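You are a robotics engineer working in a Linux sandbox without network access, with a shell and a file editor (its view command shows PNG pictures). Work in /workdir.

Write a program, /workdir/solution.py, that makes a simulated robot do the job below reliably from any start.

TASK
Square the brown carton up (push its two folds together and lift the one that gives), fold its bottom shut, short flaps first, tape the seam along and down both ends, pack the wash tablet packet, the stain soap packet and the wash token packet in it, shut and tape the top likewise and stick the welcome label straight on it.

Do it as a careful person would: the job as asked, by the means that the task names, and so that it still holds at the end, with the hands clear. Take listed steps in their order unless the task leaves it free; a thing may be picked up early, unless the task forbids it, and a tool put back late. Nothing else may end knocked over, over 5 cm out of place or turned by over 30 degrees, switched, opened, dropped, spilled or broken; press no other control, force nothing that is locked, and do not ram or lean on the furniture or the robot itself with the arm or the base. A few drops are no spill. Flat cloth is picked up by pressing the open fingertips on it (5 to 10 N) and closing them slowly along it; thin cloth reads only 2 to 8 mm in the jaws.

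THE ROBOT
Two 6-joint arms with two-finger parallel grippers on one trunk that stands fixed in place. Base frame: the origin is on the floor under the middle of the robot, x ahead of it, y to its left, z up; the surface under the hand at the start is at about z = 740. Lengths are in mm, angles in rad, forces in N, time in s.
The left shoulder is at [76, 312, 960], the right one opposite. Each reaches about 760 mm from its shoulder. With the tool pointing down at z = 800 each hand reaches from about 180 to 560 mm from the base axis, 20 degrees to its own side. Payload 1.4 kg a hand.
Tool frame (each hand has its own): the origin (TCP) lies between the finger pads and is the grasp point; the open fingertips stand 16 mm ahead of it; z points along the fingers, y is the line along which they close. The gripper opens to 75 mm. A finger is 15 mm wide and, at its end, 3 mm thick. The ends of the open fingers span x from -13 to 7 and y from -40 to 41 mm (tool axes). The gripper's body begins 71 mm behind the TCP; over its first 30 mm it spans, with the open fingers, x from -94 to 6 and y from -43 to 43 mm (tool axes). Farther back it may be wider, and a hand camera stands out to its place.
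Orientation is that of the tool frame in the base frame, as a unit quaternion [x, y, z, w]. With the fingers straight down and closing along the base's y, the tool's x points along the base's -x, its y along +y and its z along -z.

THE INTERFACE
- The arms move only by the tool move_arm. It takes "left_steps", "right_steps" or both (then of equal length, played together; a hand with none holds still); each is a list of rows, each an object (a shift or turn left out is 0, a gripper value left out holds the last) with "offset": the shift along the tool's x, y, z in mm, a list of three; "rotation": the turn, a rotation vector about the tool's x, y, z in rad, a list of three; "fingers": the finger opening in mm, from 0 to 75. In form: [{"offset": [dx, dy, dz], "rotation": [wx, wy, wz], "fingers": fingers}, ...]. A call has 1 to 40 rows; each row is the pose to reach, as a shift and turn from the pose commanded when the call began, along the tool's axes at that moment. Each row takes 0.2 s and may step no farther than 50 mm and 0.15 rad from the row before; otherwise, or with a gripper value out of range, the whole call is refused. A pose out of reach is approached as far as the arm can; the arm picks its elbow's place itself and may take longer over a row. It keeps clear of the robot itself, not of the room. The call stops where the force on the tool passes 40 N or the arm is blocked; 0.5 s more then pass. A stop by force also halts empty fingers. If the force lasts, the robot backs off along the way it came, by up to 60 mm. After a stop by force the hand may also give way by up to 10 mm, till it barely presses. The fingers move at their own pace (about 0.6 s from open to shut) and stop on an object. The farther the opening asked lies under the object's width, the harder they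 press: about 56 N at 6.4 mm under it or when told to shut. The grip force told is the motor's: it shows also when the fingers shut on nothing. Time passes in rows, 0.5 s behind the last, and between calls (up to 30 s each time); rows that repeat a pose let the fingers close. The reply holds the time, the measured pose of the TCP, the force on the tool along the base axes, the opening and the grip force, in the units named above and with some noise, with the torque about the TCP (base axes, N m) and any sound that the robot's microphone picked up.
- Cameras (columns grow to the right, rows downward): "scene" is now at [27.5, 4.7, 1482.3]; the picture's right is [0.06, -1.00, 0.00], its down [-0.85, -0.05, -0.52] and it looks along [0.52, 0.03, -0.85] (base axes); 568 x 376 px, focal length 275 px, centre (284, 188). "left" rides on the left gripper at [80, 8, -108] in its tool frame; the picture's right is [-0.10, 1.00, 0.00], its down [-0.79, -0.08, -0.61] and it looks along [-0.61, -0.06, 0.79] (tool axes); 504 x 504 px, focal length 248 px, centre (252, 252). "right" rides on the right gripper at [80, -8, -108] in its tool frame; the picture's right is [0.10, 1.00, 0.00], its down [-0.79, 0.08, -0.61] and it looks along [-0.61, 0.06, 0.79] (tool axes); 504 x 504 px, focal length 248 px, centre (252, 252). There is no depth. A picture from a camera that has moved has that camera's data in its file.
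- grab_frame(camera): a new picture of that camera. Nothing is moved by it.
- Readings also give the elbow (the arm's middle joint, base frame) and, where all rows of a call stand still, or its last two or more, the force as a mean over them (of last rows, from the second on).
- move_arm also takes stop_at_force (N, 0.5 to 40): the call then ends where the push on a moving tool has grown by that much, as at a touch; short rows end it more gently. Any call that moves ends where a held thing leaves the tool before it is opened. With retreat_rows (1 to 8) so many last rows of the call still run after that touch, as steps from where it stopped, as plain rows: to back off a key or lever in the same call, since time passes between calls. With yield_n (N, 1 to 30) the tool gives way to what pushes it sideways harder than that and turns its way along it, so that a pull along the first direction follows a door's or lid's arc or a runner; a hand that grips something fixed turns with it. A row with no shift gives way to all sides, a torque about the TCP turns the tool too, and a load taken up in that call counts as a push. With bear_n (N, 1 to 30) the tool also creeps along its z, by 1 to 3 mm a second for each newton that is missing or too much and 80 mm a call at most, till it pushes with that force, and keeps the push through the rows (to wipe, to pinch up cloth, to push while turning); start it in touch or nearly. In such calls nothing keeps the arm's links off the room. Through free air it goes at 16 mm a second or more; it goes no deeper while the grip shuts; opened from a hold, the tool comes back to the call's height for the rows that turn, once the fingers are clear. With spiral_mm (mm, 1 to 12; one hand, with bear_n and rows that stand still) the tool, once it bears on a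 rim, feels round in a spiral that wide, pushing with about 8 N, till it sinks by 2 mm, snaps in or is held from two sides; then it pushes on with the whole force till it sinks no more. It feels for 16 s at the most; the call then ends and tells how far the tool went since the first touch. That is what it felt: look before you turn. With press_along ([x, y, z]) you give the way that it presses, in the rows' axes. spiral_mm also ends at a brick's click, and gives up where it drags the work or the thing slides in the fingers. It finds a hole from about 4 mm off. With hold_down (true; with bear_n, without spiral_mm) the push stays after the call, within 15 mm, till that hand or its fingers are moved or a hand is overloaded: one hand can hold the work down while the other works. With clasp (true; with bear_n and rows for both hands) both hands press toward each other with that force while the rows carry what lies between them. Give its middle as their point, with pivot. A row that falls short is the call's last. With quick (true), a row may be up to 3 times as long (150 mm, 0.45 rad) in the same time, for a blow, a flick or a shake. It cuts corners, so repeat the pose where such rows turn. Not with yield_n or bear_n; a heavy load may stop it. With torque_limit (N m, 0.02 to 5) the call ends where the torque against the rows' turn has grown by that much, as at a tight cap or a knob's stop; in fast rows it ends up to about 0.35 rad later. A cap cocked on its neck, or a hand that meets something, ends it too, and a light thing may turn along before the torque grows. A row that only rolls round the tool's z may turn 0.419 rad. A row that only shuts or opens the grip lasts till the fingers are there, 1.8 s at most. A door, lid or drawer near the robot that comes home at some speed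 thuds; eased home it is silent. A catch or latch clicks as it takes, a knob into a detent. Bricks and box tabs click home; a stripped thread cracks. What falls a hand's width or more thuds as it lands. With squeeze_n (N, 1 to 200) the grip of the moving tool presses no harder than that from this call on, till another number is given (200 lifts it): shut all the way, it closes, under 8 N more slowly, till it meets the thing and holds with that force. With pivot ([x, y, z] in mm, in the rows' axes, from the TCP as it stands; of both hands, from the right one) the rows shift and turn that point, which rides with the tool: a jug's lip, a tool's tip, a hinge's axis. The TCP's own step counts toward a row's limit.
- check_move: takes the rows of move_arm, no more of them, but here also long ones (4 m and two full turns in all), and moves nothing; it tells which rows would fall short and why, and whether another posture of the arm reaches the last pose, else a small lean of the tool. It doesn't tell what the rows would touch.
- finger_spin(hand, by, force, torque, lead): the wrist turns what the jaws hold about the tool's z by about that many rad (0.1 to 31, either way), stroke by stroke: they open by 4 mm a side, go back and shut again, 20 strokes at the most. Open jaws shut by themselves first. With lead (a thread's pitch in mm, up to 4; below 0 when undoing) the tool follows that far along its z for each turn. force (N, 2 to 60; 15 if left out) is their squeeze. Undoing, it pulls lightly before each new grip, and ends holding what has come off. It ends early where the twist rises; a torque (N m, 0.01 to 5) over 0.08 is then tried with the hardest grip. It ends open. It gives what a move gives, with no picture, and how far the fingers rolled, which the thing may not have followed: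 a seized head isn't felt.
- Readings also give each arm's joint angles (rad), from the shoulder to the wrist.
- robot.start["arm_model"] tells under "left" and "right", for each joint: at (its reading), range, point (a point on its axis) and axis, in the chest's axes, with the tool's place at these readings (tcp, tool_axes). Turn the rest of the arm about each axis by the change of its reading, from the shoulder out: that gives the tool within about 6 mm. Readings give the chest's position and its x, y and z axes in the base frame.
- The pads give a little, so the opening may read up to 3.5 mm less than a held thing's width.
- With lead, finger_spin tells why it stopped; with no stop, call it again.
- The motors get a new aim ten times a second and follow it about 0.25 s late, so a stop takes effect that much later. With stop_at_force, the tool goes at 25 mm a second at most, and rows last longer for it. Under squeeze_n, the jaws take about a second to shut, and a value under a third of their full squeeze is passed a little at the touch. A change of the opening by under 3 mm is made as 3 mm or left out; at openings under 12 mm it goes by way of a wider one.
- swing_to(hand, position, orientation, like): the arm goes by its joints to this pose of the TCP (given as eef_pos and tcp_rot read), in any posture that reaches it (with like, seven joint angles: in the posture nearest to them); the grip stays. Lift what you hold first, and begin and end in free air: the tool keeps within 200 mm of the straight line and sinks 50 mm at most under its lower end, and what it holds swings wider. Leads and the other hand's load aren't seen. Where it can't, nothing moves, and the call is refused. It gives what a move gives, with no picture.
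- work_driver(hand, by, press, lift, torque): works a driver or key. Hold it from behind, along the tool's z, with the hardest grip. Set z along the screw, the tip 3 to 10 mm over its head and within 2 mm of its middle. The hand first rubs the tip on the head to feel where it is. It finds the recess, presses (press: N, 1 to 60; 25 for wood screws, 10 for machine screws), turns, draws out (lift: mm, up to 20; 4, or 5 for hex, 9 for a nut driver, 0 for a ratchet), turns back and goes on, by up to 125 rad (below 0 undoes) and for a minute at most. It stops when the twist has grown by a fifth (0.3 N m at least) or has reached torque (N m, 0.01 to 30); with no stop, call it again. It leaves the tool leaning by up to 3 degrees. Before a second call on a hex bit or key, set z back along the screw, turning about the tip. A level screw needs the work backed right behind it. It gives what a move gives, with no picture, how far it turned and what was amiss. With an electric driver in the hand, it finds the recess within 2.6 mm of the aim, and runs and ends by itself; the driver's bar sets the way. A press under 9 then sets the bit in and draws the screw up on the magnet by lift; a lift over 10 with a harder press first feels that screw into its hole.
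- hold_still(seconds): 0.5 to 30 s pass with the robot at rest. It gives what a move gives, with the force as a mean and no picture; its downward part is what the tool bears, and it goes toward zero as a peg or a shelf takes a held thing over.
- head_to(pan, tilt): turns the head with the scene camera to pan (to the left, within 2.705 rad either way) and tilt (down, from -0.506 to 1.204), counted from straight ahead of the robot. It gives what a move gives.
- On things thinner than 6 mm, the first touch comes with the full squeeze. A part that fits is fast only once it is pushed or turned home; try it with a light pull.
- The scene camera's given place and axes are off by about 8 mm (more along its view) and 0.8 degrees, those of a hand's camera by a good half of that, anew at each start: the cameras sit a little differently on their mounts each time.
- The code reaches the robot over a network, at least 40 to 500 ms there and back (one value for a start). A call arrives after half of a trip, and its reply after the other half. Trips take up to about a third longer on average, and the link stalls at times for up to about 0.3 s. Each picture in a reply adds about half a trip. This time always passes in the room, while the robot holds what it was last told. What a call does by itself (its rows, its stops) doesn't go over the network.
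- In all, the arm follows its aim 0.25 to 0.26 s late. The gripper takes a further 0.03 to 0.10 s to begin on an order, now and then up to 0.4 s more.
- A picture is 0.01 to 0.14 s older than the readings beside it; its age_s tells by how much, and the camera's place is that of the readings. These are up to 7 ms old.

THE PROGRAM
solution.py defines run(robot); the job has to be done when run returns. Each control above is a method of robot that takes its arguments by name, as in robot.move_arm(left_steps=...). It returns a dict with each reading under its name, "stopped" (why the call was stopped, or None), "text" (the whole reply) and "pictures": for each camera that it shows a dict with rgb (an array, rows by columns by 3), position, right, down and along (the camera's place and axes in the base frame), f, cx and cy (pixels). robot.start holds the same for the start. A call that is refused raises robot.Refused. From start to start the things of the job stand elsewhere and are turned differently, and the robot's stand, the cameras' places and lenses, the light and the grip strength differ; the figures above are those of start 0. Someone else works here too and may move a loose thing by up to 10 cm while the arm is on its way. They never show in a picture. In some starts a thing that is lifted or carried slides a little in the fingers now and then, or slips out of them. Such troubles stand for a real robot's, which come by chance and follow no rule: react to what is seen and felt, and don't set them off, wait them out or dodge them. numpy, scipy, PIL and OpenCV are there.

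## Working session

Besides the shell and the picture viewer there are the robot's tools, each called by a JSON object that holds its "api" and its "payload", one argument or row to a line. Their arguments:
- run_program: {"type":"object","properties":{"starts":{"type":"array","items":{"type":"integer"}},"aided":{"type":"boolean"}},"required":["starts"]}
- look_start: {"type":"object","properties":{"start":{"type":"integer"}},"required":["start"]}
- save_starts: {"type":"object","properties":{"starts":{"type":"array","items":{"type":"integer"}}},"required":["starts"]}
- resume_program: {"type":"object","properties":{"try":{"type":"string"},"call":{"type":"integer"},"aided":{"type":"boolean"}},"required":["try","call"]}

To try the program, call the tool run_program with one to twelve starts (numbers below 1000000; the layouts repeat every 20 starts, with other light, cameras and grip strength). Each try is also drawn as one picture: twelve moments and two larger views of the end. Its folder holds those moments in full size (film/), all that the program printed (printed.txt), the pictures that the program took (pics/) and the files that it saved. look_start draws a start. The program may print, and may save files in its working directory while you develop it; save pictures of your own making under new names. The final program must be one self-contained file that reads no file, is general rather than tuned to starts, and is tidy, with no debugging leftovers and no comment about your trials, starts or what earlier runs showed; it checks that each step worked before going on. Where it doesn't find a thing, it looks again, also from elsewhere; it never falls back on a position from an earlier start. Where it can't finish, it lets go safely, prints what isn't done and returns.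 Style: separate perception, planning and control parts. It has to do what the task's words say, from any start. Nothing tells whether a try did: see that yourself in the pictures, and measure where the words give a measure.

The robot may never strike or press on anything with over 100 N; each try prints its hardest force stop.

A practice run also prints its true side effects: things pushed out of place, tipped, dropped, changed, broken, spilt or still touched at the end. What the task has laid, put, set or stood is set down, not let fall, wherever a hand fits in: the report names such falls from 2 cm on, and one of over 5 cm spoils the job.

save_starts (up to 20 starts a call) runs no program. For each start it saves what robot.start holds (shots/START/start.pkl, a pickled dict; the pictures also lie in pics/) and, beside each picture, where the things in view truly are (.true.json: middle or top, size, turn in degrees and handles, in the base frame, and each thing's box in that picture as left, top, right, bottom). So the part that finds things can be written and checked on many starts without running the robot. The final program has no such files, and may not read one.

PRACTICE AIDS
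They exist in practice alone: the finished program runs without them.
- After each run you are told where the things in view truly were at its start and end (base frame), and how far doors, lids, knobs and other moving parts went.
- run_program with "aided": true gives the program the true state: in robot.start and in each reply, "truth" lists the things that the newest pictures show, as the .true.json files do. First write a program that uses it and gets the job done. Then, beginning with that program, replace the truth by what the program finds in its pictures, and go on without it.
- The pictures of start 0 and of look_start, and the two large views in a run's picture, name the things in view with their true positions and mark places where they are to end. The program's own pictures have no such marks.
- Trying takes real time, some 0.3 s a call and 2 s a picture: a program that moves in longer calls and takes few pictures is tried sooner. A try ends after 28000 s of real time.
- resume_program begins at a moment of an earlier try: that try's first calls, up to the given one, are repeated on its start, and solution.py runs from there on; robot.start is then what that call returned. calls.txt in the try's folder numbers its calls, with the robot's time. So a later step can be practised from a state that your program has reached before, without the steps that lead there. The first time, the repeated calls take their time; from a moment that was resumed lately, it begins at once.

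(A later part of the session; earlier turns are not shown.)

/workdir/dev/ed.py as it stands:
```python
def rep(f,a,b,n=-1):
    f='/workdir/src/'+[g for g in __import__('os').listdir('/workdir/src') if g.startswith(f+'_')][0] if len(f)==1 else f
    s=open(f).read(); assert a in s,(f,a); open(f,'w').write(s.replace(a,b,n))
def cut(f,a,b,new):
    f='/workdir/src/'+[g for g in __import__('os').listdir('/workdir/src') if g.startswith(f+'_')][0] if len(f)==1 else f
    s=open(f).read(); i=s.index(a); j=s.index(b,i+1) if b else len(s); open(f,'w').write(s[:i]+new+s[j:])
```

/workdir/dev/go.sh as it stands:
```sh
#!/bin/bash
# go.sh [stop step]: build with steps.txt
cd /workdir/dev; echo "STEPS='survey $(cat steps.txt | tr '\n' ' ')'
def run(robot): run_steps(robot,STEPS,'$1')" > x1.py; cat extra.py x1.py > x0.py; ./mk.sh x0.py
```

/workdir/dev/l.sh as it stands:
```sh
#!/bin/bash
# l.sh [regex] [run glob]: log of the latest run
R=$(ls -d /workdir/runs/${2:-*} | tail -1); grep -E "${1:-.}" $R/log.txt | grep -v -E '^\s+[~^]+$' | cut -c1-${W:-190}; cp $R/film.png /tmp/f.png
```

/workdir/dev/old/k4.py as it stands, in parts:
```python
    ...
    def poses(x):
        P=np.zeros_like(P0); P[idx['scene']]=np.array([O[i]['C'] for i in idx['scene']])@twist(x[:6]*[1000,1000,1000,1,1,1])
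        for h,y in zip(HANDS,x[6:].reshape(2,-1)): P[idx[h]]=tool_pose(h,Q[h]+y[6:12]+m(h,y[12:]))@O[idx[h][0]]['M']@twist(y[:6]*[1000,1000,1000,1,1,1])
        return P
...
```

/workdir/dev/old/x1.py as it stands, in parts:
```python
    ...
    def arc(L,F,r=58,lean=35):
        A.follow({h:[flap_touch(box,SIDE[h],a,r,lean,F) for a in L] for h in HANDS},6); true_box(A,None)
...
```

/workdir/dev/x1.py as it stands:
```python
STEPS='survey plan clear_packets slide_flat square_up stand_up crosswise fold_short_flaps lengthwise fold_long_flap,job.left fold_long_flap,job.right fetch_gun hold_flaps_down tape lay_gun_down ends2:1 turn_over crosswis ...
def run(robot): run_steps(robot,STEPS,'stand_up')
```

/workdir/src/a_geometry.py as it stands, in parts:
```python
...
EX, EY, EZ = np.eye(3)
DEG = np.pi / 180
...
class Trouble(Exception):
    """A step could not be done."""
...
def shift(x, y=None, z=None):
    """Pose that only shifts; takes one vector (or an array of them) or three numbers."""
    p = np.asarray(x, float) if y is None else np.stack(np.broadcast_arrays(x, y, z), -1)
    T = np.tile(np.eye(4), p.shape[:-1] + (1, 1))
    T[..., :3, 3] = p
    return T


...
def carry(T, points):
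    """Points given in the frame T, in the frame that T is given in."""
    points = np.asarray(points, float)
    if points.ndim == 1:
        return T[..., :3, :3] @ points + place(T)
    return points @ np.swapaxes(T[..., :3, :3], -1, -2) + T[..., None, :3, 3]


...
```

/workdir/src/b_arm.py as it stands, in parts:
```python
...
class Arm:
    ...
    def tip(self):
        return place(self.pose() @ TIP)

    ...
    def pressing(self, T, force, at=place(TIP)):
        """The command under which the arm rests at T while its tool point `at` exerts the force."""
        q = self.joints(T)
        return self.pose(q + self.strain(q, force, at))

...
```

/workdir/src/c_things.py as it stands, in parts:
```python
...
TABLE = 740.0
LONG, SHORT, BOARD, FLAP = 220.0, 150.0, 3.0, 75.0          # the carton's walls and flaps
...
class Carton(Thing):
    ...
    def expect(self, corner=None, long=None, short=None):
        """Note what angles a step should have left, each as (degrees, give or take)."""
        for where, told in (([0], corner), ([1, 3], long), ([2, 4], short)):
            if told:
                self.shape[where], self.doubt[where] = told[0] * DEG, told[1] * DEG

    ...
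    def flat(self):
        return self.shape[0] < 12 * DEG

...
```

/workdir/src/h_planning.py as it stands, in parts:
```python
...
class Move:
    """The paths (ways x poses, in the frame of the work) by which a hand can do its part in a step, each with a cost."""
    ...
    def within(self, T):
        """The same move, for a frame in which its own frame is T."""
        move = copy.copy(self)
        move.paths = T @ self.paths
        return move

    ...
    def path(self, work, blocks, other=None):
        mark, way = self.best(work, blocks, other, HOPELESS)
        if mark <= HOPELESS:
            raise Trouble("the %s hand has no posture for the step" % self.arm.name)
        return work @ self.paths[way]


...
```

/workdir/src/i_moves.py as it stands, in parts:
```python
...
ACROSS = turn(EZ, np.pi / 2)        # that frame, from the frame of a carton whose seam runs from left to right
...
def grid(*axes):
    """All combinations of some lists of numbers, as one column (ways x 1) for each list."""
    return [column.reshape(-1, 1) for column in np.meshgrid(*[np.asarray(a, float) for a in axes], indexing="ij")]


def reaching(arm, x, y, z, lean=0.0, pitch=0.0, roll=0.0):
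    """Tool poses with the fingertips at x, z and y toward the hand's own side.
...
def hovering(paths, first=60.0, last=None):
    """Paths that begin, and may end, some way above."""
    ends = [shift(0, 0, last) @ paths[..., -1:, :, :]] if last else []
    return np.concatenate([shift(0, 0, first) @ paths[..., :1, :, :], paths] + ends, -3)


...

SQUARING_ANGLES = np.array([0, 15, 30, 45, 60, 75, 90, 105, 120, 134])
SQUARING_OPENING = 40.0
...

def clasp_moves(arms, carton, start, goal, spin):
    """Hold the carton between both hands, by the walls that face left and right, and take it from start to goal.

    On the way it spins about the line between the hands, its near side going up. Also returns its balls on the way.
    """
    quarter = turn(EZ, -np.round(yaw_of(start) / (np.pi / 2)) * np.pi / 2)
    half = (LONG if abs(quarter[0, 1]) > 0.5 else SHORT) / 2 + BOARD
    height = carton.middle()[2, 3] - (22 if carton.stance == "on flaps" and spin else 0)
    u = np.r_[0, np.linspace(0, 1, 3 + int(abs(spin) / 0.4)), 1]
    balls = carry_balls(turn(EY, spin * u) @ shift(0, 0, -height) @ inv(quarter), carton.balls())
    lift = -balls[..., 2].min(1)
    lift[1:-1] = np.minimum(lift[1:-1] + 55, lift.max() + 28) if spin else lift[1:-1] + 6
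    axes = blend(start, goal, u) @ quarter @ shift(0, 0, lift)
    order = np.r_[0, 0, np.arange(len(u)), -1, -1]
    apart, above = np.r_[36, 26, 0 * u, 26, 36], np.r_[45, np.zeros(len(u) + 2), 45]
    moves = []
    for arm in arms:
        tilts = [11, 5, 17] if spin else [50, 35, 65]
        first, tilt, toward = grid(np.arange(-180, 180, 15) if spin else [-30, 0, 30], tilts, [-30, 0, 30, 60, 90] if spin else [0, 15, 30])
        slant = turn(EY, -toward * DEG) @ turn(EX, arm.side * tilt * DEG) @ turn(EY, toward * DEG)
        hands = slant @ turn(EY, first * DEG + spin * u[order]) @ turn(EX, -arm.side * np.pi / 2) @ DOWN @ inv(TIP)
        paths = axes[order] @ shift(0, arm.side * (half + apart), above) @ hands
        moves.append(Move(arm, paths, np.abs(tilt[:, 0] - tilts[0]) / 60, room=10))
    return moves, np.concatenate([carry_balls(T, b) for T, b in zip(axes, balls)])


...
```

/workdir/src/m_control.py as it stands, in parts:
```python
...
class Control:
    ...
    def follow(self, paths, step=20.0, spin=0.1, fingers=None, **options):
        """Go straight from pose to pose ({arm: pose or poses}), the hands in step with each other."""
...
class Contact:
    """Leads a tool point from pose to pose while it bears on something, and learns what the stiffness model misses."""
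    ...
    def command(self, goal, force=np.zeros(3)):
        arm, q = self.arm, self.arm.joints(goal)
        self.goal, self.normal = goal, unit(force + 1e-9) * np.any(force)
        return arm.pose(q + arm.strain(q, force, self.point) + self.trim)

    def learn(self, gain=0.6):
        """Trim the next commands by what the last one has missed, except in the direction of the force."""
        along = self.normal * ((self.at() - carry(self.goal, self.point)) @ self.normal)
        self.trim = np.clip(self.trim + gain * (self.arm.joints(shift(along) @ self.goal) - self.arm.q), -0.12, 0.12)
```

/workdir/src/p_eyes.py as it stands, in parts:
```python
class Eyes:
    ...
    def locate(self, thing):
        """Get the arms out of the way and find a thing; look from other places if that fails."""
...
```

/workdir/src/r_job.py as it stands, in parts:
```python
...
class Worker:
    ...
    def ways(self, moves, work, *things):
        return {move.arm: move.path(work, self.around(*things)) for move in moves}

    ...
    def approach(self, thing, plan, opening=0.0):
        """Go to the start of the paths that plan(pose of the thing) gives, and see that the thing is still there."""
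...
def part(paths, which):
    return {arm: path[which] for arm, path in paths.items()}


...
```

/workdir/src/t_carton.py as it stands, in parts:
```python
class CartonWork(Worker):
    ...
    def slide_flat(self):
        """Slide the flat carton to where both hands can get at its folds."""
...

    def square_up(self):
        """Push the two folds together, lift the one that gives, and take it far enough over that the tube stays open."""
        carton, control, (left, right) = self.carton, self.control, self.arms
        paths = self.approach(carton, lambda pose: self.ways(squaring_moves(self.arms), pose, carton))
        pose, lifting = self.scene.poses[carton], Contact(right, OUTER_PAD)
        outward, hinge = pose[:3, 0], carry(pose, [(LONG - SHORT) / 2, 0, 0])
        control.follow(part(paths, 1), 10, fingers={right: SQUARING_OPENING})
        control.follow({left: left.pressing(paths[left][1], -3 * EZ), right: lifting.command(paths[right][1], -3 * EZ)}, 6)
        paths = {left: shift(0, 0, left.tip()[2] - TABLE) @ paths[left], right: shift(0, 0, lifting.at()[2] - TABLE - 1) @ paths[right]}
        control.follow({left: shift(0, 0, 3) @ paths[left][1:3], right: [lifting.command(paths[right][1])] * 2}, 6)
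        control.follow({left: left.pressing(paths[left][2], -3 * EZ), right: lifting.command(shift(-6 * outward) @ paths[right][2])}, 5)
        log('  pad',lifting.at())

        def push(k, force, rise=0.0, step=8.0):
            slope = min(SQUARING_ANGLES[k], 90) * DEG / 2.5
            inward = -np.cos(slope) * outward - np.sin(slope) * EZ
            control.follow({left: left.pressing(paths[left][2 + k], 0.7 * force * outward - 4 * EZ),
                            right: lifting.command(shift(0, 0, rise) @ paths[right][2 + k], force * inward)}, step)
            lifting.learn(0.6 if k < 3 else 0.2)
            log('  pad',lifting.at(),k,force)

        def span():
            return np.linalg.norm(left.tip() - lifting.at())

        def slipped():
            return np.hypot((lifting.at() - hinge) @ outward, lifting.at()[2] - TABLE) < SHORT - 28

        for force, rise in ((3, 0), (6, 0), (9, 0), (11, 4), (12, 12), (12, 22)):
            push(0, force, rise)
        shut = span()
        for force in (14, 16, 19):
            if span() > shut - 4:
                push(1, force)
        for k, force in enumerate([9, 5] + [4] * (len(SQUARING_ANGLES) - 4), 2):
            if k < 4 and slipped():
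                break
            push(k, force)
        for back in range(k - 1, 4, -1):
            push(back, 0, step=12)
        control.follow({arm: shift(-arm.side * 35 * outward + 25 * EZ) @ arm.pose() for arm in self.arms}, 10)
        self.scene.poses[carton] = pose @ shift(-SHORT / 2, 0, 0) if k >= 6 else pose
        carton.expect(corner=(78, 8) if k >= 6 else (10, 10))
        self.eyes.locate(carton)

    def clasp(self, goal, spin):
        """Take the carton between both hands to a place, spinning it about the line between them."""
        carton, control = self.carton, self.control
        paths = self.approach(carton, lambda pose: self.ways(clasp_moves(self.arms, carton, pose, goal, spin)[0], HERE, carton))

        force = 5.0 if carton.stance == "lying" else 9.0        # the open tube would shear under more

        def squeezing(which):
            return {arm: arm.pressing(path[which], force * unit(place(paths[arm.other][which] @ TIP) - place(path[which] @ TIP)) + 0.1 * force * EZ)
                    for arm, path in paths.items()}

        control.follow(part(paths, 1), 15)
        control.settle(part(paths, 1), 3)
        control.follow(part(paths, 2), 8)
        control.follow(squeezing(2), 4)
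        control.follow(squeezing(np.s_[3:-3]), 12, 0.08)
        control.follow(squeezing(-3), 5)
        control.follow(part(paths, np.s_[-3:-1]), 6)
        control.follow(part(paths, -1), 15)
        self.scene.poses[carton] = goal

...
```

{"api": "resume_program", "payload": {
  "try": "081_start8",
  "call": 131,
  "aided": true
}}

```text
start 8: the program ran to its end; ended at 318 s after 24 calls; force stops 1, the hardest at 40 N; side effects: wc carton right is still touched; wc carton left is still touched; wc carton right bottom is still touched; picture: runs/083_start8/film.png
truly, at the start (base frame, mm): brown carton middle [476.0, 97.0, 742.0], turned -90.0 degrees; wash tablet packet middle [575.0, 414.0, 758.0], turned -31.0 degrees; brown carton inside top [431.0, 97.0, 818.0], turned -90.0 degrees; stain soap packet middle [348.0, 355.0, 755.0], turned 94.0 degrees; wash token packet middle [683.0, 122.0, 755.0], turned -36.0 degrees; welcome label middle [590.0, -235.0, 815.0], turned -90.0 degrees; brown carton back bottom flap middle [387.0, -53.0, 751.0], turned to 0.0 degrees (shut 90.0, open 0.0); brown carton left bottom flap middle [391.0, 132.0, 748.0], turned to 0.0 degrees (shut 90.0, open 0.0); brown carton left wall middle [476.0, 132.0, 748.0], turned to 2.0 degrees (shut 90.0, open 0.0); brown carton front bottom flap middle [387.0, 97.0, 742.0], turned to 0.0 degrees (shut 90.0, open 0.0); brown carton back wall middle [476.0, -53.0, 751.0], turned to 178.0 degrees (shut 90.0, open 0.0); brown carton left top flap middle [561.0, 132.0, 748.0], turned to 0.0 degrees (shut 90.0, open 0.0); brown carton front top flap middle [565.0, 97.0, 742.0], turned to 0.0 degrees (shut 90.0, open 0.0); brown carton back top flap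 middle [564.0, -53.0, 751.0], turned to 0.0 degrees (shut 90.0, open 0.0)
truly, at the end (base frame, mm): brown carton middle [430.0, 155.0, 813.0], turned -70.0 degrees; wash tablet packet middle [524.0, 349.0, 758.0], turned -68.0 degrees; brown carton inside top [371.0, 187.0, 871.0], turned -70.0 degrees; stain soap packet middle [370.0, 454.0, 755.0], turned 91.0 degrees; wash token packet middle [508.0, 513.0, 755.0], turned -48.0 degrees; welcome label middle [590.0, -235.0, 815.0], turned -90.0 degrees; brown carton right wall middle [476.0, 24.0, 935.0], turned to 2.0 degrees (shut 90.0, open 0.0); brown carton back wall middle [466.0, 53.0, 917.0], turned to 178.0 degrees (shut 90.0, open 0.0); brown carton right bottom flap middle [396.0, -5.0, 934.0], turned to -1.1 degrees (shut 90.0, open 0.0); brown carton left wall middle [419.0, 184.0, 795.0], turned to 2.0 degrees (shut 90.0, open 0.0); brown carton back bottom flap middle [382.0, 23.0, 917.0], turned to 0.6 degrees (shut 90.0, open 0.0); brown carton left top flap middle [499.0, 212.0, 795.0], turned to -0.0 degrees (shut 90.0, open 0.0); brown carton left bottom flap middle [339.0, 156.0, 795.0], turned to -0.1 degrees (shut 90.0, open 0.0); brown carton back top flap middle [550.0, 83.0, 917.0], turned to 0.5 degrees (shut 90.0, open 0.0); brown carton front top flap middle [513.0, 185.0, 813.0], turned to 0.4 degrees (shut 90.0, open 0.0); brown carton front bottom flap middle [346.0, 125.0, 813.0], turned to 0.4 degrees (shut 90.0, open 0.0)
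truly, parts that move: brown carton back bottom flap turns from 90 (shut) to 0 (open) degrees: 0 at the start, 0 to 0.6 on the way, 0.6 at the end; brown carton left bottom flap turns from 90 (shut) to 0 (open) degrees: 0 at the start, -0.1 to 0.4 on the way, -0.1 at the end; brown carton left wall turns from 90 (shut) to 0 (open) degrees: 2 at the start, 2 to 2.1 on the way, 2 at the end; brown carton front bottom flap turns from 90 (shut) to 0 (open) degrees: 0 at the start, 0 to 0.4 on the way, 0.4 at the end; brown carton back wall turns from 90 (shut) to 0 (open) degrees: 178 at the start, 177.9 to 178 on the way, 178 at the end; brown carton left top flap turns from 90 (shut) to 0 (open) degrees: 0 at the start, 0 to 0 on the way, -0 at the end; brown carton front top flap turns from 90 (shut) to 0 (open) degrees: 0 at the start, 0 to 0.4 on the way, 0.4 at the end; brown carton back top flap turns from 90 (shut) to 0 (open) degrees: 0 at the start, 0 to 0.5 on the way, 0.5 at the end
```

```bash
cd /workdir/dev; W=150 ./l.sh | sed -n '/#138/,/CK square/p'; ./l.sh 'SEE|CK|FAIL|Trouble'
```

```text
   #138 t294 l [394 249 740] lag [ 1 -3  8] F [1 1 3] w 0.0 m0.74
   #138 t294 r [ 385 -141  749] lag [1 3 4] F [ 0 -2  3] w 39.8 m0.79
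   #139 t296 l [395 235 741] lag [-1  1 -2] F [ 1  1 -1] w 0.0 m0.75
   #139 t296 r [ 388 -140  751] lag [-1  0  0] F [0 0 0] w 40.1 m0.79
      box [398  43 -91] z746 tilt0 up90 W2 
   #140 t297 l [395 235 740] lag [ 2 -3  8] F [0 1 3] w 0.0 m0.75
   #140 t297 r [ 389 -120  751] lag [-1 -3  1] F [-1 -2  1] w 40.1 m0.79
      box [399  44 -91] z747 tilt0 up90 W2 
  pad [ 390.5 -135.   738.7]
   #141 t298 l [395 234 740] lag [5 2 8] F [1 4 4] w 0.0 m0.75
   #141 t298 r [ 389 -120  752] lag [ 1 -8 -5] F [-3 -1  1] w 40.1 m0.79
      box [399  44 -90] z746 tilt0 up90 W2 
  pad [ 391.1 -135.2  739.5] 0 3
   #142 t299 l [394 234 740] lag [7 9 4] F [-2  3  4] w 0.0 m0.75
   #142 t299 r [ 389 -118  753] lag [  2 -17 -10] F [ 0 -5  1] w 40.5 m0.79
      box [398  44 -90] z747 tilt0 up90 W2 
  pad [ 391.5 -133.7  740.1] 0 6
   #143 t301 l [394 233 741] lag [10 16  1] F [0 8 2] w 0.0 m0.75
   #143 t301 r [ 389 -117  753] lag [  4 -26 -16] F [ 1 -8  1] w 40.5 m0.79
  pad [ 391.5 -132.5  740.1] 0 9
   #144 t302 l [394 233 740] lag [11 20 -2] F [0 8 5] w 0.0 m0.75
   #144 t302 r [ 389 -117  753] lag [  5 -33 -23] F [  1 -10  -1] w 40.8 m0.79
  pad [ 391.1 -132.1  740.4] 0 11
   #145 t303 l [394 232 740] lag [12 22 -3] F [-1  8  4] w 0.0 m0.75
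   #145 t303 r [ 387 -117  760] lag [  3 -36 -27] F [  0 -10  -1] w 40.8 m0.79
      box [397  45 -91] z750 tilt1 up90 W2 
  pad [ 388.6 -131.8  747.5] 0 12
   #146 t304 l [394 232 740] lag [12 23 -3] F [0 8 3] w 0.0 m0.75
   #146 t304 r [ 389 -116  773] lag [  4 -36 -26] F [  0 -10  -2] w 40.8 m0.78
      box [398  45 -90] z756 tilt3 up90 W2 
  pad [ 390.9 -131.4  760.2] 0 12
   #147 t306 l [393 232 740] lag [14 27 -5] F [ 2 10  4] w 0.0 m0.75
   #147 t306 r [ 389 -114  786] lag [  8 -42 -28] F [ -4 -13  -1] w 40.8 m0.78
      box [398  45 -90] z763 tilt5 up90 W2 
  pad [ 390.9 -129.7  773.1] 1 14
   #148 t306 l [393 232 741] lag [15 31 -8] F [-2 12  3] w 0.0 m0.75
   #148 t306 r [ 389 -113  787] lag [ 10 -47 -32] F [  1 -16   0] w 41.1 m0.78
      box [399  46 -90] z763 tilt5 up90 W2 
  pad [ 391.5 -128.9  774.5] 1 16
   #149 t308 l [392 231 741] lag [ 17  37 -12] F [-3 11  6] w 0.0 m0.75
   #149 t308 r [ 390 -113  789] lag [ 14 -55 -37] F [ -2 -17   1] w 41.1 m0.78
      box [399  46 -90] z764 tilt5 up90 W2 
  pad [ 391.7 -128.1  776.1] 1 19
   #150 t309 l [394 233 740] lag [10 16  1] F [1 7 4] w 0.0 m0.75
   #150 t309 r [ 393 -110  816] lag [  8 -35 -19] F [  2 -10   0] w 40.5 m0.76
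      box [400  48 -90] z778 tilt10 up90 W2 
  pad [ 395.1 -126.2  803.9] 2 9
   #151 t311 l [394 234 740] lag [7 7 5] F [0 5 4] w 0.0 m0.75
   #151 t311 r [391 -97 844] lag [  6 -32 -18] F [  0 -10   3] w 40.5 m0.74
      box [399  52 -90] z796 tilt15 up89 W2 
  pad [ 393.  -113.6  832.2] 3 5
   #152 t312 l [394 235 740] lag [5 5 7] F [-1  4  4] w 0.0 m0.72
   #152 t312 r [405 -77 873] lag [ 20 -36 -12] F [ -2 -12   4] w 40.5 m0.71
      box [407  59 -87] z814 tilt21 up91 W2 
  pad [407.1 -92.9 860.8] 4 4
   #153 t314 l [394 239 740] lag [5 9 8] F [-1  4  5] w 0.0 m0.68
   #153 t314 r [429 -58 897] lag [ 48 -49  -4] F [  0 -16   5] w 40.5 m0.69
      box [419  69 -83] z826 tilt25 up91 W2 
  pad [431.2 -72.6 883.7] 5 4
   #154 t316 l [394 240 740] lag [4 9 9] F [-2  5  5] w 0.0 m0.62
   #154 t316 r [468 -19 943] lag [ 95 -44  38] F [  4 -17  10] w 40.5 m0.66
      box [439  87 -75] z849 tilt34 up92 W2 
  pad [472.3 -32.3 929.3] 6 4
   #155 t318 l [394 245 742] lag [ 3 13 12] F [1 6 2] w 0.0 m0.56
   #155 t318 r [461  29 954] lag [102 -27  55] F [ 0 -1  0] w 40.1 m0.65
      box [448 104 -70] z865 tilt40 up90 W2 
   HALT stopped in row 5 (right hand): the force on the tool passed its limit at 40 N (the readings are from after the stop); the commanded pose is no
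FAIL square_up   File "solution.py", line 1943, in square_up
    push(k, force)
  File "solution.py", line 1923, in push
    control.follow({left: left.pressing(paths[left][2 + k], 0.7 * force * outward - 4 * EZ),
                    right: lifting.command(shift(0, 0, rise) @ paths[right][2 + k], force * inward)}, step)
  File "solution.py", line 1477, in follow
    raise Trouble("a move ended early: " + self.halted)
<run_path>.Trouble: a move ended early: stopped in row 5 (right hand): the force on the tool passed its limit at 40 N (the readings are from after the
SEE #136 carton 1.75 [393  46 -91] [2 0 0 0 0] err [-5.1  3.5  0. ] z746 W2 
FAIL square_up   File "solution.py", line 1943, in square_up
    raise Trouble("a move ended early: " + self.halted)
<run_path>.Trouble: a move ended early: stopped in row 5 (right hand): the force on the tool passed its limit at 40 N (the readings are from after the stop); the commanded pose is now the me
```

```bash
cd /workdir/dev; W=130 ./l.sh . '081_start12' | sed -n '/STEP square_up/,/CK square_up/p' | head -70; grep -l "square" ../runs/*/log.txt | tr '\n' ' '; ls old
```

```text
STEP square_up
   #117 t240 l [330 255 801] lag [1 1 1] F [ 2  0 -1] w 0.0 m0.79
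   #118 t242 r [ 327 -147  801] lag [1 0 1] F [0 0 0] w 0.0 m0.83
SEE #121 carton 1.79 [327  55 -90] [2 0 0 0 0] err [-1.3  1.4  0.2] z746 W2 
   #122 t245 l [331 256 741] lag [2 0 1] F [0 0 1] w 0.0 m0.76
   #122 t245 r [ 325 -146  742] lag [-2  0  2] F [-1  0  0] w 0.0 m0.83
      box [329  53 -91] z746 tilt0 up90 W2 
   #123 t246 l [332 257 740] lag [ 4 -3  6] F [-1 -1  2] w 0.0 m0.76
   #123 t246 r [ 326 -148  738] lag [1 3 6] F [-1  0  1] w 0.0 m0.84
   #124 t247 l [332 255 739] lag [4 6 8] F [0 8 9] w 0.0 m0.74
   #124 t247 r [ 324 -134  740] lag [-2 -2  0] F [ 2  0 -1] w 0.0 m0.83
   #125 t248 l [332 247 740] lag [8 8 4] F [2 4 4] w 0.0 m0.74
   #125 t248 r [ 325 -124  744] lag [-2 -4 -4] F [-1 -3  0] w 0.0 m0.80
      box [329  61 -90] z746 tilt0 up90 W2 
   #126 t249 l [331 246 740] lag [11 16 -1] F [-1  5  4] w 0.0 m0.73
   #126 t249 r [ 325 -123  745] lag [ -3 -15  -8] F [ 1 -8 -1] w 0.0 m0.80
      box [329  61 -91] z746 tilt0 up90 W2 
   #127 t250 l [331 245 740] lag [14 22 -4] F [1 9 6] w 0.0 m0.73
   #127 t250 r [ 323 -123  745] lag [ -5 -23 -16] F [ -2 -11   0] w 0.0 m0.80
      box [328  61 -91] z746 tilt0 up90 W2 
   #128 t251 l [330 245 740] lag [16 26 -7] F [-1 10  5] w 0.0 m0.73
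   #128 t251 r [ 324 -122  750] lag [ -5 -28 -22] F [  0 -11  -1] w 0.0 m0.83
      box [329  61 -91] z749 tilt0 up90 W4 
   #129 t252 l [330 245 740] lag [17 28 -9] F [ 0 10  6] w 0.0 m0.73
   #129 t252 r [ 325 -121  764] lag [ -4 -29 -21] F [ -2 -10   2] w 0.0 m0.83
      box [329  62 -91] z756 tilt0 up90 W9 
   #130 t253 l [330 245 740] lag [17 28 -9] F [ 0 10  6] w 0.0 m0.73
   #130 t253 r [ 326 -119  775] lag [ -4 -30 -22] F [-1 -9 -1] w 0.0 m0.85
      box [329  63 -91] z761 tilt0 up90 W13 
   #131 t254 l [330 245 741] lag [ 18  32 -11] F [-1 14  4] w 0.0 m0.73
   #131 t254 r [ 326 -118  776] lag [ -4 -34 -26] F [ -2 -12   0] w 0.0 m0.85
      box [329  63 -90] z762 tilt0 up90 W14 
   #132 t255 l [329 244 741] lag [ 21  37 -15] F [-1 14  3] w 0.0 m0.73
   #132 t255 r [ 325 -117  778] lag [ -3 -40 -31] F [ -2 -16   2] w 0.0 m0.84
      box [329  63 -91] z762 tilt0 up90 W14 
   #133 t256 l [331 246 740] lag [12 18 -2] F [-1  6  4] w 0.0 m0.74
   #133 t256 r [ 330 -108  809] lag [ -3 -18 -14] F [-1 -6  0] w 0.0 m0.83
      box [331  69 -90] z778 tilt0 up90 W26 
   #134 t258 l [332 247 740] lag [ 9 10  3] F [0 6 5] w 0.0 m0.74
   #134 t258 r [328 -87 840] lag [ -4 -11  -9] F [ 0 -4 -1] w 0.0 m0.81
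      box [330  79 -90] z794 tilt0 up90 W41 
   #135 t259 l [331 247 740] lag [7 7 5] F [-1  3  5] w 0.0 m0.76
   #135 t259 r [329 -59 865] lag [ -2 -10  -6] F [ 0 -4  1] w 0.0 m0.79
      box [330  93 -90] z806 tilt0 up90 W56 
   #136 t261 l [331 247 740] lag [7 7 5] F [-2  5  5] w 0.0 m0.71
   #136 t261 r [329 -18 885] lag [-1 -5  1] F [-1 -3  2] w 0.0 m0.78
      box [330 113 -90] z817 tilt0 up90 W74 
   #137 t263 l [331 247 740] lag [6 6 7] F [0 5 5] w 0.0 m0.66
   #137 t263 r [330  23 892] lag [ 1 -1  7] F [ 0 -3  1] w 0.0 m0.77
      box [331 133 -90] z820 tilt1 up90 W90 
   #138 t264 l [330 247 740] lag [5 6 8] F [-2  4  5] w 0.0 m0.60
   #138 t264 r [330  63 888] lag [ 3  0 10] F [ 0 -1  1] w 0.0 m0.76
      box [331 154 -90] z819 tilt1 up90 W105 
   #139 t266 l [331 247 740] lag [5 6 8] F [0 5 4] w 0.0 m0.60
   #139 t266 r [325  96 872] lag [-2 -2  9] F [-3 -4  3] w 0.0 m0.74
      box [327 166 -92] z813 tilt3 up90 W124 LT=4
   #140 t267 l [332 249 740] lag [6 8 8] F [0 6 0] w 0.0 m0.59
   #140 t267 r [321 115 858] lag [ -6 -13  17] F [ -4 -14   8] w 0.0 m0.71
      box [326 173 -94] z809 tilt4 up89 W135 BT=-4 LT=7
   #141 t269 l [332 250 740] lag [ 3  1 13] F [-1  5  5] w 0.0 m0.59
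   #141 t269 r [328  98 872] lag [-3  3  5] F [3 2 1] w 0.0 m0.73
      box [328 169 -92] z811 tilt2 up90 W124 LT=3
   #142 t270 l [332 250 740] lag [ 3  1 13] F [0 5 7] w 0.0 m0.59
   #142 t270 r [332  62 887] lag [1 5 6] F [-1  0  1] w 0.0 m0.76
      box [328 151 -92] z816 tilt0 up90 W107 
   #143 t272 l [333 250 740] lag [ 4  1 11] F [-1  6  7] w 0.0 m0.64
   #143 t272 r [331  23 892] lag [1 7 8] F [1 0 1] w 0.0 m0.77
      box [327 132 -92] z819 tilt0 up90 W92 
   #144 t273 l [333 250 740] lag [ 4  1 10] F [-1  4  5] w 0.0 m0.70
   #144 t273 r [330 -18 887] lag [2 7 8] F [0 0 2] w 0.0 m0.77
../runs/058_start12/log.txt ../runs/061_start12/log.txt ../runs/063_start12/log.txt ../runs/081_start12/log.txt ../runs/081_start8/log.txt ../runs/082_start8/log.txt ../runs/083_start8/log.txt dbg.py
e1.py
e2.py
e3.py
e4.py
e5.py
e6.py
e7.py
e8.py
fitk.py
k1.py
k2.py
k3.py
k4.py
k5.py
k6.py
k7.py
k8.py
kin0.py
lib0.py
lib1.py
q.py
src
t.py
x1.py
x2.py
x3.py
x4.py
x5.py
x6.py
x7.py
y0.py
```

```bash
cd /workdir/dev; python3 - <<'E'
from ed import *
cut('i','SQUARING_ANGLES = ','def clasp_moves','''def squaring_angles(corner):
    """The angles (rad) between the walls through which the carton is taken; it springs back from the last to about square."""
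    angles = np.array([15, 30, 45, 60, 75, 90, 105, 120, 134]) * DEG
    return np.r_[corner, angles[angles > corner + 7 * DEG]]


def squaring_moves(arms, corner=2 * DEG):
    """The hands touch the table beside the carton; then the left one bars one fold, and the right one takes the other round."""
    a, half = np.r_[corner, squaring_angles(corner)], (LONG + SHORT * np.cos(corner)) / 2
    pitch, x = grid([0, 10, 20], [0, -20])
    lean, cost = np.interp(np.r_[0, a], [45 * DEG, 105 * DEG], [40, 55]), (pitch / 100 - x / 200)[:, 0]
    apart = np.r_[16, 16, 2 + 0 * a[1:]]
    barring = half + apart, 0 * lean
    rising = LONG - half + apart + np.r_[SHORT, SHORT * np.cos(a) + 3 * np.sin(a)], np.r_[0, (SHORT + 2) * np.sin(a) - 2]
    return [Move(arm, hovering(reaching(arm, x, y, z, lean, pitch)), cost).within(ACROSS) for arm, (y, z) in zip(arms, (barring, rising))]


''')
cut('t','    def square_up(self):','    def clasp(self','''    def square_up(self):
        """Open the flat carton into a tube; the fingers try other heights on the fold if it does not give."""
        carton = self.carton
        for higher in (0, 1.5, -1.5, 0, 3, -3):
            if carton.flat():
                self.slide_flat()
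            self.lift_fold(higher)
            self.eyes.locate(carton)
            if carton.shape[0] > 66 * DEG:
                return
        raise Trouble("the carton does not open")

    def lift_fold(self, higher):
        """Push the two folds together, lift the one that gives, and take it far enough over that the tube stays open."""
        carton, control, (left, right) = self.carton, self.control, self.arms
        corner = carton.shape[0]
        paths = self.approach(carton, lambda pose: self.ways(squaring_moves(self.arms, corner), pose, carton))
        pose, angles, lifting = self.scene.poses[carton], squaring_angles(corner), Contact(right)
        outward, hinge = pose[:3, 0], carry(pose, [(LONG - SHORT * np.cos(corner)) / 2, 0, 0])
        control.follow(part(paths, 1), 10)
        control.follow({arm: arm.pressing(path[1], -3 * EZ) for arm, path in paths.items()}, 6)
        bar = shift(0, 0, left.tip()[2] - TABLE) @ paths[left][3]
        beside, *arc = shift(0, 0, right.tip()[2] - TABLE + higher) @ paths[right][2:]
        control.follow({left: shift(0, 0, 3) @ np.array([paths[left][2], bar]), right: [lifting.command(beside)] * 2}, 6)
        lifting.learn(0.8)
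        control.follow({left: left.pressing(bar, -3 * EZ), right: lifting.command(shift(-5 * outward) @ arc[0])}, 5)

        def push(k, force, rise=0.0, step=8.0):
            slope = min(angles[k], 90 * DEG) / 2.5
            inward = -np.cos(slope) * outward - np.sin(slope) * EZ
            control.follow({left: left.pressing(bar, 0.7 * force * outward - 4 * EZ),
                            right: lifting.command(shift(0, 0, rise) @ arc[k], force * inward)}, step)
            lifting.learn(0.6 if angles[k] < 40 * DEG else 0.2)

        def span():
            return np.linalg.norm(left.tip() - right.tip())

        def gives():
            """Lift the fold of the flat carton under a hard push. The folds come nearer to each other only if it opens."""
            for force in (3, 6, 9):
                push(0, force)
            shut = span()
            for force, rise in ((12, 4), (13, 12), (14, 22)):
                push(0, force, rise)
            push(1, 14)
            for force in (14, 20):
                push(2, force if force > 14 else 9)
                if span() < shut - 0.35 * (force - 3):
                    return np.hypot((right.tip() - hinge) @ outward, right.tip()[2] - TABLE) > SHORT - 16
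                push(1, force + 3)
            return False

        if carton.flat() and not gives():
            push(0, 6, 4)
            push(0, 0, 4)
            carton.expect(corner=(8, 10))
        else:
            for k in range(3 if carton.flat() else 0, len(angles)):
                push(k, np.interp(angles[k], np.array([30, 45, 60]) * DEG, [9, 5, 4]))
            for k in np.flatnonzero(angles > 70 * DEG)[-2::-1]:
                push(k, 0, step=12)
            carton.expect(corner=(78, 10))
        control.follow({arm: shift(-arm.side * 35 * outward + 25 * EZ) @ arm.pose() for arm in self.arms}, 10)
        self.scene.poses[carton] = pose @ shift(SHORT / 2 * (np.cos(carton.shape[0]) - np.cos(corner)), 0, 0)

''')
E
./go.sh stand_up
```

```text
(no output)
```

{"api": "resume_program", "payload": {
  "try": "081_start8",
  "call": 131,
  "aided": true
}}

```text
start 8: the program ran to its end; ended at 397 s after 71 calls; force stops 0; side effects: none; picture: runs/084_start8/film.png
truly, at the start (base frame, mm): brown carton middle [476.0, 97.0, 742.0], turned -90.0 degrees; wash tablet packet middle [575.0, 414.0, 758.0], turned -31.0 degrees; brown carton inside top [431.0, 97.0, 818.0], turned -90.0 degrees; stain soap packet middle [348.0, 355.0, 755.0], turned 94.0 degrees; wash token packet middle [683.0, 122.0, 755.0], turned -36.0 degrees; welcome label middle [590.0, -235.0, 815.0], turned -90.0 degrees; brown carton back bottom flap middle [387.0, -53.0, 751.0], turned to 0.0 degrees (shut 90.0, open 0.0); brown carton left bottom flap middle [391.0, 132.0, 748.0], turned to 0.0 degrees (shut 90.0, open 0.0); brown carton left wall middle [476.0, 132.0, 748.0], turned to 2.0 degrees (shut 90.0, open 0.0); brown carton front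 bottom flap middle [387.0, 97.0, 742.0], turned to 0.0 degrees (shut 90.0, open 0.0); brown carton back wall middle [476.0, -53.0, 751.0], turned to 178.0 degrees (shut 90.0, open 0.0); brown carton left top flap middle [561.0, 132.0, 748.0], turned to 0.0 degrees (shut 90.0, open 0.0); brown carton front top flap middle [565.0, 97.0, 742.0], turned to 0.0 degrees (shut 90.0, open 0.0); brown carton back top flap middle [564.0, -53.0, 751.0], turned to 0.0 degrees (shut 90.0, open 0.0)
truly, at the end (base frame, mm): brown carton middle [465.0, -29.0, 866.0], turned -111.0 degrees; wash tablet packet middle [524.0, 349.0, 758.0], turned -68.0 degrees; stain soap packet middle [370.0, 454.0, 755.0], turned 91.0 degrees; wash token packet middle [508.0, 513.0, 755.0], turned -48.0 degrees; welcome label middle [590.0, -235.0, 815.0], turned -90.0 degrees; brown carton right top flap middle [349.0, -137.0, 951.0], turned to -0.0 degrees (shut 90.0, open 0.0); brown carton right wall middle [348.0, -137.0, 866.0], turned to 65.3 degrees (shut 90.0, open 0.0); brown carton left top flap middle [427.0, 71.0, 951.0], turned to 1.4 degrees (shut 90.0, open 0.0); brown carton back top flap middle [311.0, -36.0, 955.0], turned to -0.1 degrees (shut 90.0, open 0.0); brown carton left wall middle [427.0, 72.0, 866.0], turned to 65.3 degrees (shut 90.0, open 0.0); brown carton front top flap middle [465.0, -29.0, 955.0], turned to 0.0 degrees (shut 90.0, open 0.0); brown carton right bottom flap middle [349.0, -137.0, 782.0], turned to -0.0 degrees (shut 90.0, open 0.0); brown carton back wall middle [311.0, -36.0, 866.0], turned to 114.7 degrees (shut 90.0, open 0.0); red tape gun middle [504.0, -388.0, 769.0], turned -2.0 degrees; brown carton left bottom flap middle [427.0, 72.0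, 782.0], turned to 0.4 degrees (shut 90.0, open 0.0); brown carton back bottom flap middle [311.0, -36.0, 778.0], turned to 0.2 degrees (shut 90.0, open 0.0)
truly, parts that move: brown carton back bottom flap turns from 90 (shut) to 0 (open) degrees: 0 at the start, 0 to 0.2 on the way, 0.2 at the end; brown carton left bottom flap turns from 90 (shut) to 0 (open) degrees: 0 at the start, 0 to 0.4 on the way, 0.4 at the end; brown carton left wall turns from 90 (shut) to 0 (open) degrees: 2 at the start, 2 to 135 on the way, 65.3 at the end; brown carton front bottom flap turns from 90 (shut) to 0 (open) degrees: 0 at the start, 0 to 1.2 on the way, 1.2 at the end; brown carton back wall turns from 90 (shut) to 0 (open) degrees: 178 at the start, 45 to 178 on the way, 114.7 at the end; brown carton left top flap turns from 90 (shut) to 0 (open) degrees: 0 at the start, 0 to 2.7 on the way, 1.4 at the end; brown carton front top flap turns from 90 (shut) to 0 (open) degrees: 0 at the start, 0 to 0 on the way, 0 at the end; brown carton back top flap turns from 90 (shut) to 0 (open) degrees: 0 at the start, -0.1 to 0.5 on the way, -0.1 at the end
```

```bash
cd /workdir/dev; W=100 ./l.sh | sed -n '/#138/,/CK square/p' | grep -v ' l \[' | head -70; ./l.sh 'SEE|CK|FAIL|Trouble'
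```

```text
   #138 t294 r [ 389 -157  736] lag [3 3 5] F [2 0 2] w 0.0 m0.79
   #139 t296 r [ 389 -155  738] lag [-2  0 -2] F [ 1  0 -2] w 0.0 m0.79
   #140 t297 r [ 389 -137  740] lag [-3 -2 -2] F [-1  0 -2] w 0.0 m0.79
      box [399  44 -91] z746 tilt0 up90 W2 
   #141 t298 r [ 390 -137  741] lag [-1 -6 -6] F [ 2 -1 -3] w 0.0 m0.79
   #142 t300 r [ 389 -136  741] lag [  0 -15 -11] F [-1 -4  0] w 0.0 m0.79
      box [399  45 -91] z746 tilt0 up90 W2 
   #143 t301 r [ 390 -134  742] lag [  1 -24 -16] F [-2 -7 -1] w 0.0 m0.79
      box [400  45 -91] z746 tilt0 up90 W2 
   #144 t302 r [ 391 -134  744] lag [  4 -33 -22] F [  2 -10  -2] w 0.0 m0.79
      box [401  45 -91] z748 tilt0 up90 W2 
   #145 t303 r [ 392 -133  753] lag [  6 -35 -23] F [  0 -11  -1] w 0.0 m0.79
      box [403  45 -91] z752 tilt2 up90 W2 
   #146 t304 r [ 391 -132  763] lag [  7 -38 -24] F [ -3 -11   0] w 0.0 m0.79
      box [404  45 -91] z757 tilt3 up90 W2 
   #147 t305 r [ 390 -132  769] lag [  7 -39 -25] F [  0 -12  -1] w 0.0 m0.78
      box [403  45 -92] z760 tilt4 up90 W2 
   #148 t307 r [ 394 -128  803] lag [  6 -33 -19] F [  1 -10   0] w 0.0 m0.77
      box [407  48 -92] z777 tilt9 up90 W2 
   #149 t308 r [ 392 -127  782] lag [ 12 -43 -26] F [ -3 -13   2] w 0.0 m0.78
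      box [405  48 -92] z766 tilt0 up90 W16 
   #150 t310 r [ 393 -108  822] lag [ 18 -42 -14] F [ -4 -17   7] w 0.0 m0.76
      box [406  57 -92] z786 tilt0 up90 W34 
   #151 t312 r [ 394 -102  833] lag [  4 -16  -4] F [-1 -5  1] w 0.0 m0.75
      box [406  61 -92] z791 tilt0 up90 W39 
   #152 t313 r [394 -76 859] lag [  4 -17  -1] F [-1 -8  4] w 0.0 m0.73
      box [406  74 -92] z804 tilt0 up90 W53 
   #153 t315 r [395 -28 885] lag [ 6 -4 11] F [-3 -4  4] w 0.0 m0.71
      box [407  98 -92] z817 tilt1 up90 W75 
   #154 t317 r [396  14 891] lag [ 7  2 17] F [-3 -3  4] w 0.0 m0.70
      box [408 119 -92] z820 tilt1 up90 W92 
   #155 t319 r [395  49 887] lag [ 7 -1 20] F [-3 -6  4] w 0.0 m0.69
      box [408 136 -92] z818 tilt1 up90 W105 LT=3
   #156 t320 r [384  76 860] lag [-4 -9 10] F [ -5 -10   4] w 0.0 m0.66
      box [399 133 -96] z815 tilt6 up90 W135 LT=2
   #157 t322 r [387  95 859] lag [ -2 -21  30] F [ -9 -23  14] w 0.0 m0.63
      box [403 148 -96] z814 tilt6 up90 W135 LT=2
   #158 t324 r [388  86 863] lag [-8  3  5] F [-2 -1  1] w 0.0 m0.65
      box [402 144 -96] z815 tilt6 up90 W134 LT=2
   #159 t326 r [396  51 881] lag [-1  6  7] F [1 1 0] w 0.0 m0.68
      box [407 127 -96] z813 tilt0 up90 W114 
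   #160 t327 r [399  12 891] lag [ 3  8 12] F [1 0 3] w 0.0 m0.70
      box [405 108 -96] z818 tilt0 up90 W98 
   #161 t329 r [399 -26 890] lag [ 5 10 17] F [0 0 4] w 0.0 m0.71
      box [403  89 -96] z818 tilt0 up90 W84 
   #162 t331 r [397 -62 911] lag [-1  0 -4] F [ 0  0 -1] w 0.0 m0.70
      box [402  85 -96] z818 tilt0 up90 W81 
   #163 t333 r [ 348 -296 1055] lag [ 1  0 -3] F [-1  3 -2] w 0.0 m0.38
SEE #167 carton 1.94 [399  89 -96] [80  0  0  0  0] err [-3.5  3.9  0.2] z818 W81 
CK square_up 168
SEE #136 carton 1.80 [393  46 -91] [2 0 0 0 0] err [-5.4  3.6 -0. ] z746 W2 
SEE #167 carton 1.94 [399  89 -96] [80  0  0  0  0] err [-3.5  3.9  0.2] z818 W81 
CK square_up 168
SEE #173 carton 1.74 [397  88 -95] [80  0  0  0  0] err [-5.9  3.2  1.1] z818 W81 
SEE #184 carton 1.69 [421 120 -81] [76  0  0  0  0] err [-5.9  4.1  0.5] z816 W74 
SEE #189 carton 1.59 [422 120 -81] [79  0  0  0  0] err [-4.9  3.6  1. ] z816 W74 
SEE #201 carton 1.83 [ 385  -29 -110] [66  2 -2 -5  0] err [-3.   3.8  1. ] z866 W65 
CK stand_up 202
```

```bash
cd /workdir/dev; W=150 ./l.sh 'SEE.*carton|STEP' '081_start12' | sed -n '/STEP square_up/,$p' | head -40; W=100 ./l.sh | sed -n '/STEP stand_up/,$p' | grep -E 'box|#' | head -70
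```

```text
STEP square_up
SEE #121 carton 1.79 [327  55 -90] [2 0 0 0 0] err [-1.3  1.4  0.2] z746 W2 
SEE #150 carton 1.90 [328 113 -92] [75  0  0  0  0] err [1.8 2.6 0.7] z816 W75 
STEP stand_up
SEE #156 carton 1.56 [329 114 -90] [76  0  0  0  0] err [2.5 3.8 2.5] z816 W75 
SEE #168 carton 1.86 [ 286   11 -102] [87  0 -1  0  0] err [0.7 3.6 0.5] z866 W92 
STEP crosswise
SEE #172 carton 1.72 [ 289   10 -102] [90 -1 -1  0  1] err [ 3.1  3.3 -0.1] z866 W92 
SEE #184 carton 1.83 [313 -15 -89] [97  2 -1 -3 -2] err [3.4 1.5 1.7] z866 W83 
STEP fold_short_flaps
SEE #190 carton 1.82 [309 -16 -90] [97  0 -1 -1 -2] err [-1.2  0.4  0.7] z866 W83 
SEE #207 carton 1.88 [315 -13 -89] [93  0 88 -4 88] err [2.6 1.9 1.4] z866 W88 LB=91 RB=92
STEP lengthwise
SEE #211 carton 1.81 [315 -14 -90] [91 -1 91 -2 93] err [2.5 0.8 0.4] z866 W88 LB=91 RB=92
SEE #221 carton 1.79 [388  26 -23] [91 -3 91 -1 93] err [2.  1.6 0.3] z866 W87 LB=91 RB=92
STEP fold_long_flap,job.left
SEE #227 carton 1.75 [390  27 -23] [92 -3 92 -1 94] err [3.2 2.3 0.6] z866 W87 LB=91 RB=92
SEE #247 carton 1.76 [388  24 -24] [92 45 93 -2 94] err [ 3.5  2.4 -0.3] z866 W87 BB=46 FT=2 LB=91 RB=92
STEP fold_long_flap,job.right
SEE #253 carton 1.77 [384  22 -24] [92 46 94  0 93] err [-0.6  1.2 -0.5] z866 W87 BB=46 FT=2 LB=91 RB=92
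SEE #275 carton 1.79 [373   5 -24] [91 46 96 49 94] err [ 0.1  0.5 -0.6] z867 W87 BB=46 FB=48 FT=2 LB=91 RB=92
STEP fetch_gun
STEP hold_flaps_down
SEE #303 carton 1.92 [373   7 -24] [92 45 96 47 90] err [-0.2  1.7  0.2] z866 W87 BB=46 FB=48 FT=2 LB=91 RB=92
SEE #310 carton 1.68 [370   8 -24] [93 90 96 87 90] err [-2.9  3.2  0.1] z866 W87 BB=90 FB=90 FT=2 LB=91 RB=92
STEP tape
STEP lay_gun_down
STEP ends2:1
   #169 t341 l [414 237 863] lag [0 0 2] F [-2  0  1] w 0.0 m0.66
   #170 t344 r [384 -60 864] lag [ 1 -1  2] F [-1 -1  2] w 0.0 m0.59
SEE #173 carton 1.74 [397  88 -95] [80  0  0  0  0] err [-5.9  3.2  1.1] z818 W81 
   #174 t347 l [410 227 820] lag [2 1 3] F [1 1 0] w 0.0 m0.72
   #174 t347 r [386 -51 820] lag [1 0 3] F [ 0 -1  1] w 0.0 m0.59
   #175 t348 l [408 227 817] lag [1 1 3] F [1 0 0] w 0.0 m0.72
   #175 t348 r [383 -51 815] lag [ 0 -1  1] F [0 0 0] w 0.0 m0.59
   #176 t350 l [408 204 815] lag [ 1  4 -2] F [2 2 0] w 0.0 m0.74
   #176 t350 r [386 -29 816] lag [-1 -5 -1] F [-2 -1  1] w 0.0 m0.54
      box [403  84 -96] z818 tilt0 up90 W80 
   #177 t352 l [407 203 817] lag [  8  18 -10] F [0 6 0] w 0.0 m0.74
   #177 t352 r [387 -27 816] lag [  0 -21 -20] F [-1 -7  0] w 0.0 m0.53
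   #178 t354 l [402 231 826] lag [ 6 15 -7] F [ 1  7 -1] w 0.0 m0.77
   #178 t354 r [440   5 821] lag [ 10 -22 -15] F [-1 -7 -1] w 0.0 m0.72
      box [428 115 -81] z820 tilt2 up90 W75 
   #179 t355 l [403 231 825] lag [ 7 15 -2] F [-2  5  3] w 0.0 m0.77
   #179 t355 r [441   5 815] lag [ 11 -21 -15] F [ 0 -6  0] w 0.0 m0.72
      box [428 116 -81] z816 tilt0 up90 W74 
   #180 t358 l [391 256 816] lag [-1 -1  0] F [ 0 -2  0] w 0.0 m0.78
   #180 t358 r [447 -16 816] lag [ 1  1 -1] F [1 0 0] w 0.0 m0.72
      box [427 116 -82] z816 tilt0 up90 W74 
   #181 t359 l [388 265 859] lag [-3 -1 -3] F [ 1  0 -1] w 0.0 m0.77
   #181 t359 r [445 -27 858] lag [-2  0 -4] F [ 0  0 -1] w 0.0 m0.71
SEE #184 carton 1.69 [421 120 -81] [76  0  0  0  0] err [-5.9  4.1  0.5] z816 W74 
   #185 t365 l [398 267 861] lag [-1 -1  0] F [-2 -2  1] w 0.0 m0.23
   #186 t368 r [443 -25 862] lag [-1  2  1] F [-6  1  1] w 0.0 m0.28
SEE #189 carton 1.59 [422 120 -81] [79  0  0  0  0] err [-4.9  3.6  1. ] z816 W74 
   #190 t371 l [400 258 817] lag [0 2 1] F [0 1 0] w 0.0 m0.28
   #190 t371 r [444 -19 818] lag [-1 -1  2] F [-1 -1  1] w 0.0 m0.28
   #191 t373 l [404 233 814] lag [-1  1 -2] F [ 0  2 -1] w 0.0 m0.25
   #191 t373 r [441   7 816] lag [ 0 -1  0] F [ 0 -2  0] w 0.0 m0.30
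      box [428 116 -82] z816 tilt0 up90 W74 
   #192 t374 l [404 231 817] lag [-1 11 -8] F [0 5 0] w 0.0 m0.24
   #192 t374 r [440   8 817] lag [  8 -12  -5] F [-1 -5  0] w 0.0 m0.30
      box [428 116 -82] z817 tilt0 up90 W74 
   #193 t381 l [373  77 919] lag [1 1 0] F [-1  0  1] w 0.0 m0.21
   #193 t381 r [ 375 -137  916] lag [ 1  1 -1] F [ 2 -1  0] w 0.0 m0.27
      box [ 387  -31 -111] z866 tilt0 up0 W66 
   #194 t384 l [372  77 873] lag [1 1 3] F [0 0 1] w 0.0 m0.20
   #194 t384 r [ 375 -137  873] lag [1 0 4] F [0 0 1] w 0.0 m0.26
      box [ 388  -32 -111] z866 tilt0 up0 W65 
   #195 t386 l [374 108 866] lag [-1  0  0] F [-3 -1  2] w 0.0 m0.22
   #195 t386 r [ 377 -169  868] lag [-1  1  2] F [-2  3  2] w 0.0 m0.32
   #196 t388 l [375 117 908] lag [ 1 -1 -3] F [ 4  2 -2] w 0.0 m0.22
   #196 t388 r [ 377 -179  910] lag [-1  1 -1] F [ 2 -1 -2] w 0.0 m0.33
      box [ 388  -33 -111] z866 tilt0 up0 W65 
   #197 t391 r [ 347 -294 1057] lag [ 0  2 -1] F [-1  1 -3] w 0.0 m0.37
      box [ 388  -32 -111] z866 tilt0 up0 W65 
   #198 t394 l [ 360  293 1058] lag [ 1 -1 -1] F [2 2 2] w 0.0 m0.45
SEE #201 carton 1.83 [ 385  -29 -110] [66  2 -2 -5  0] err [-3.   3.8  1. ] z866 W65 
```

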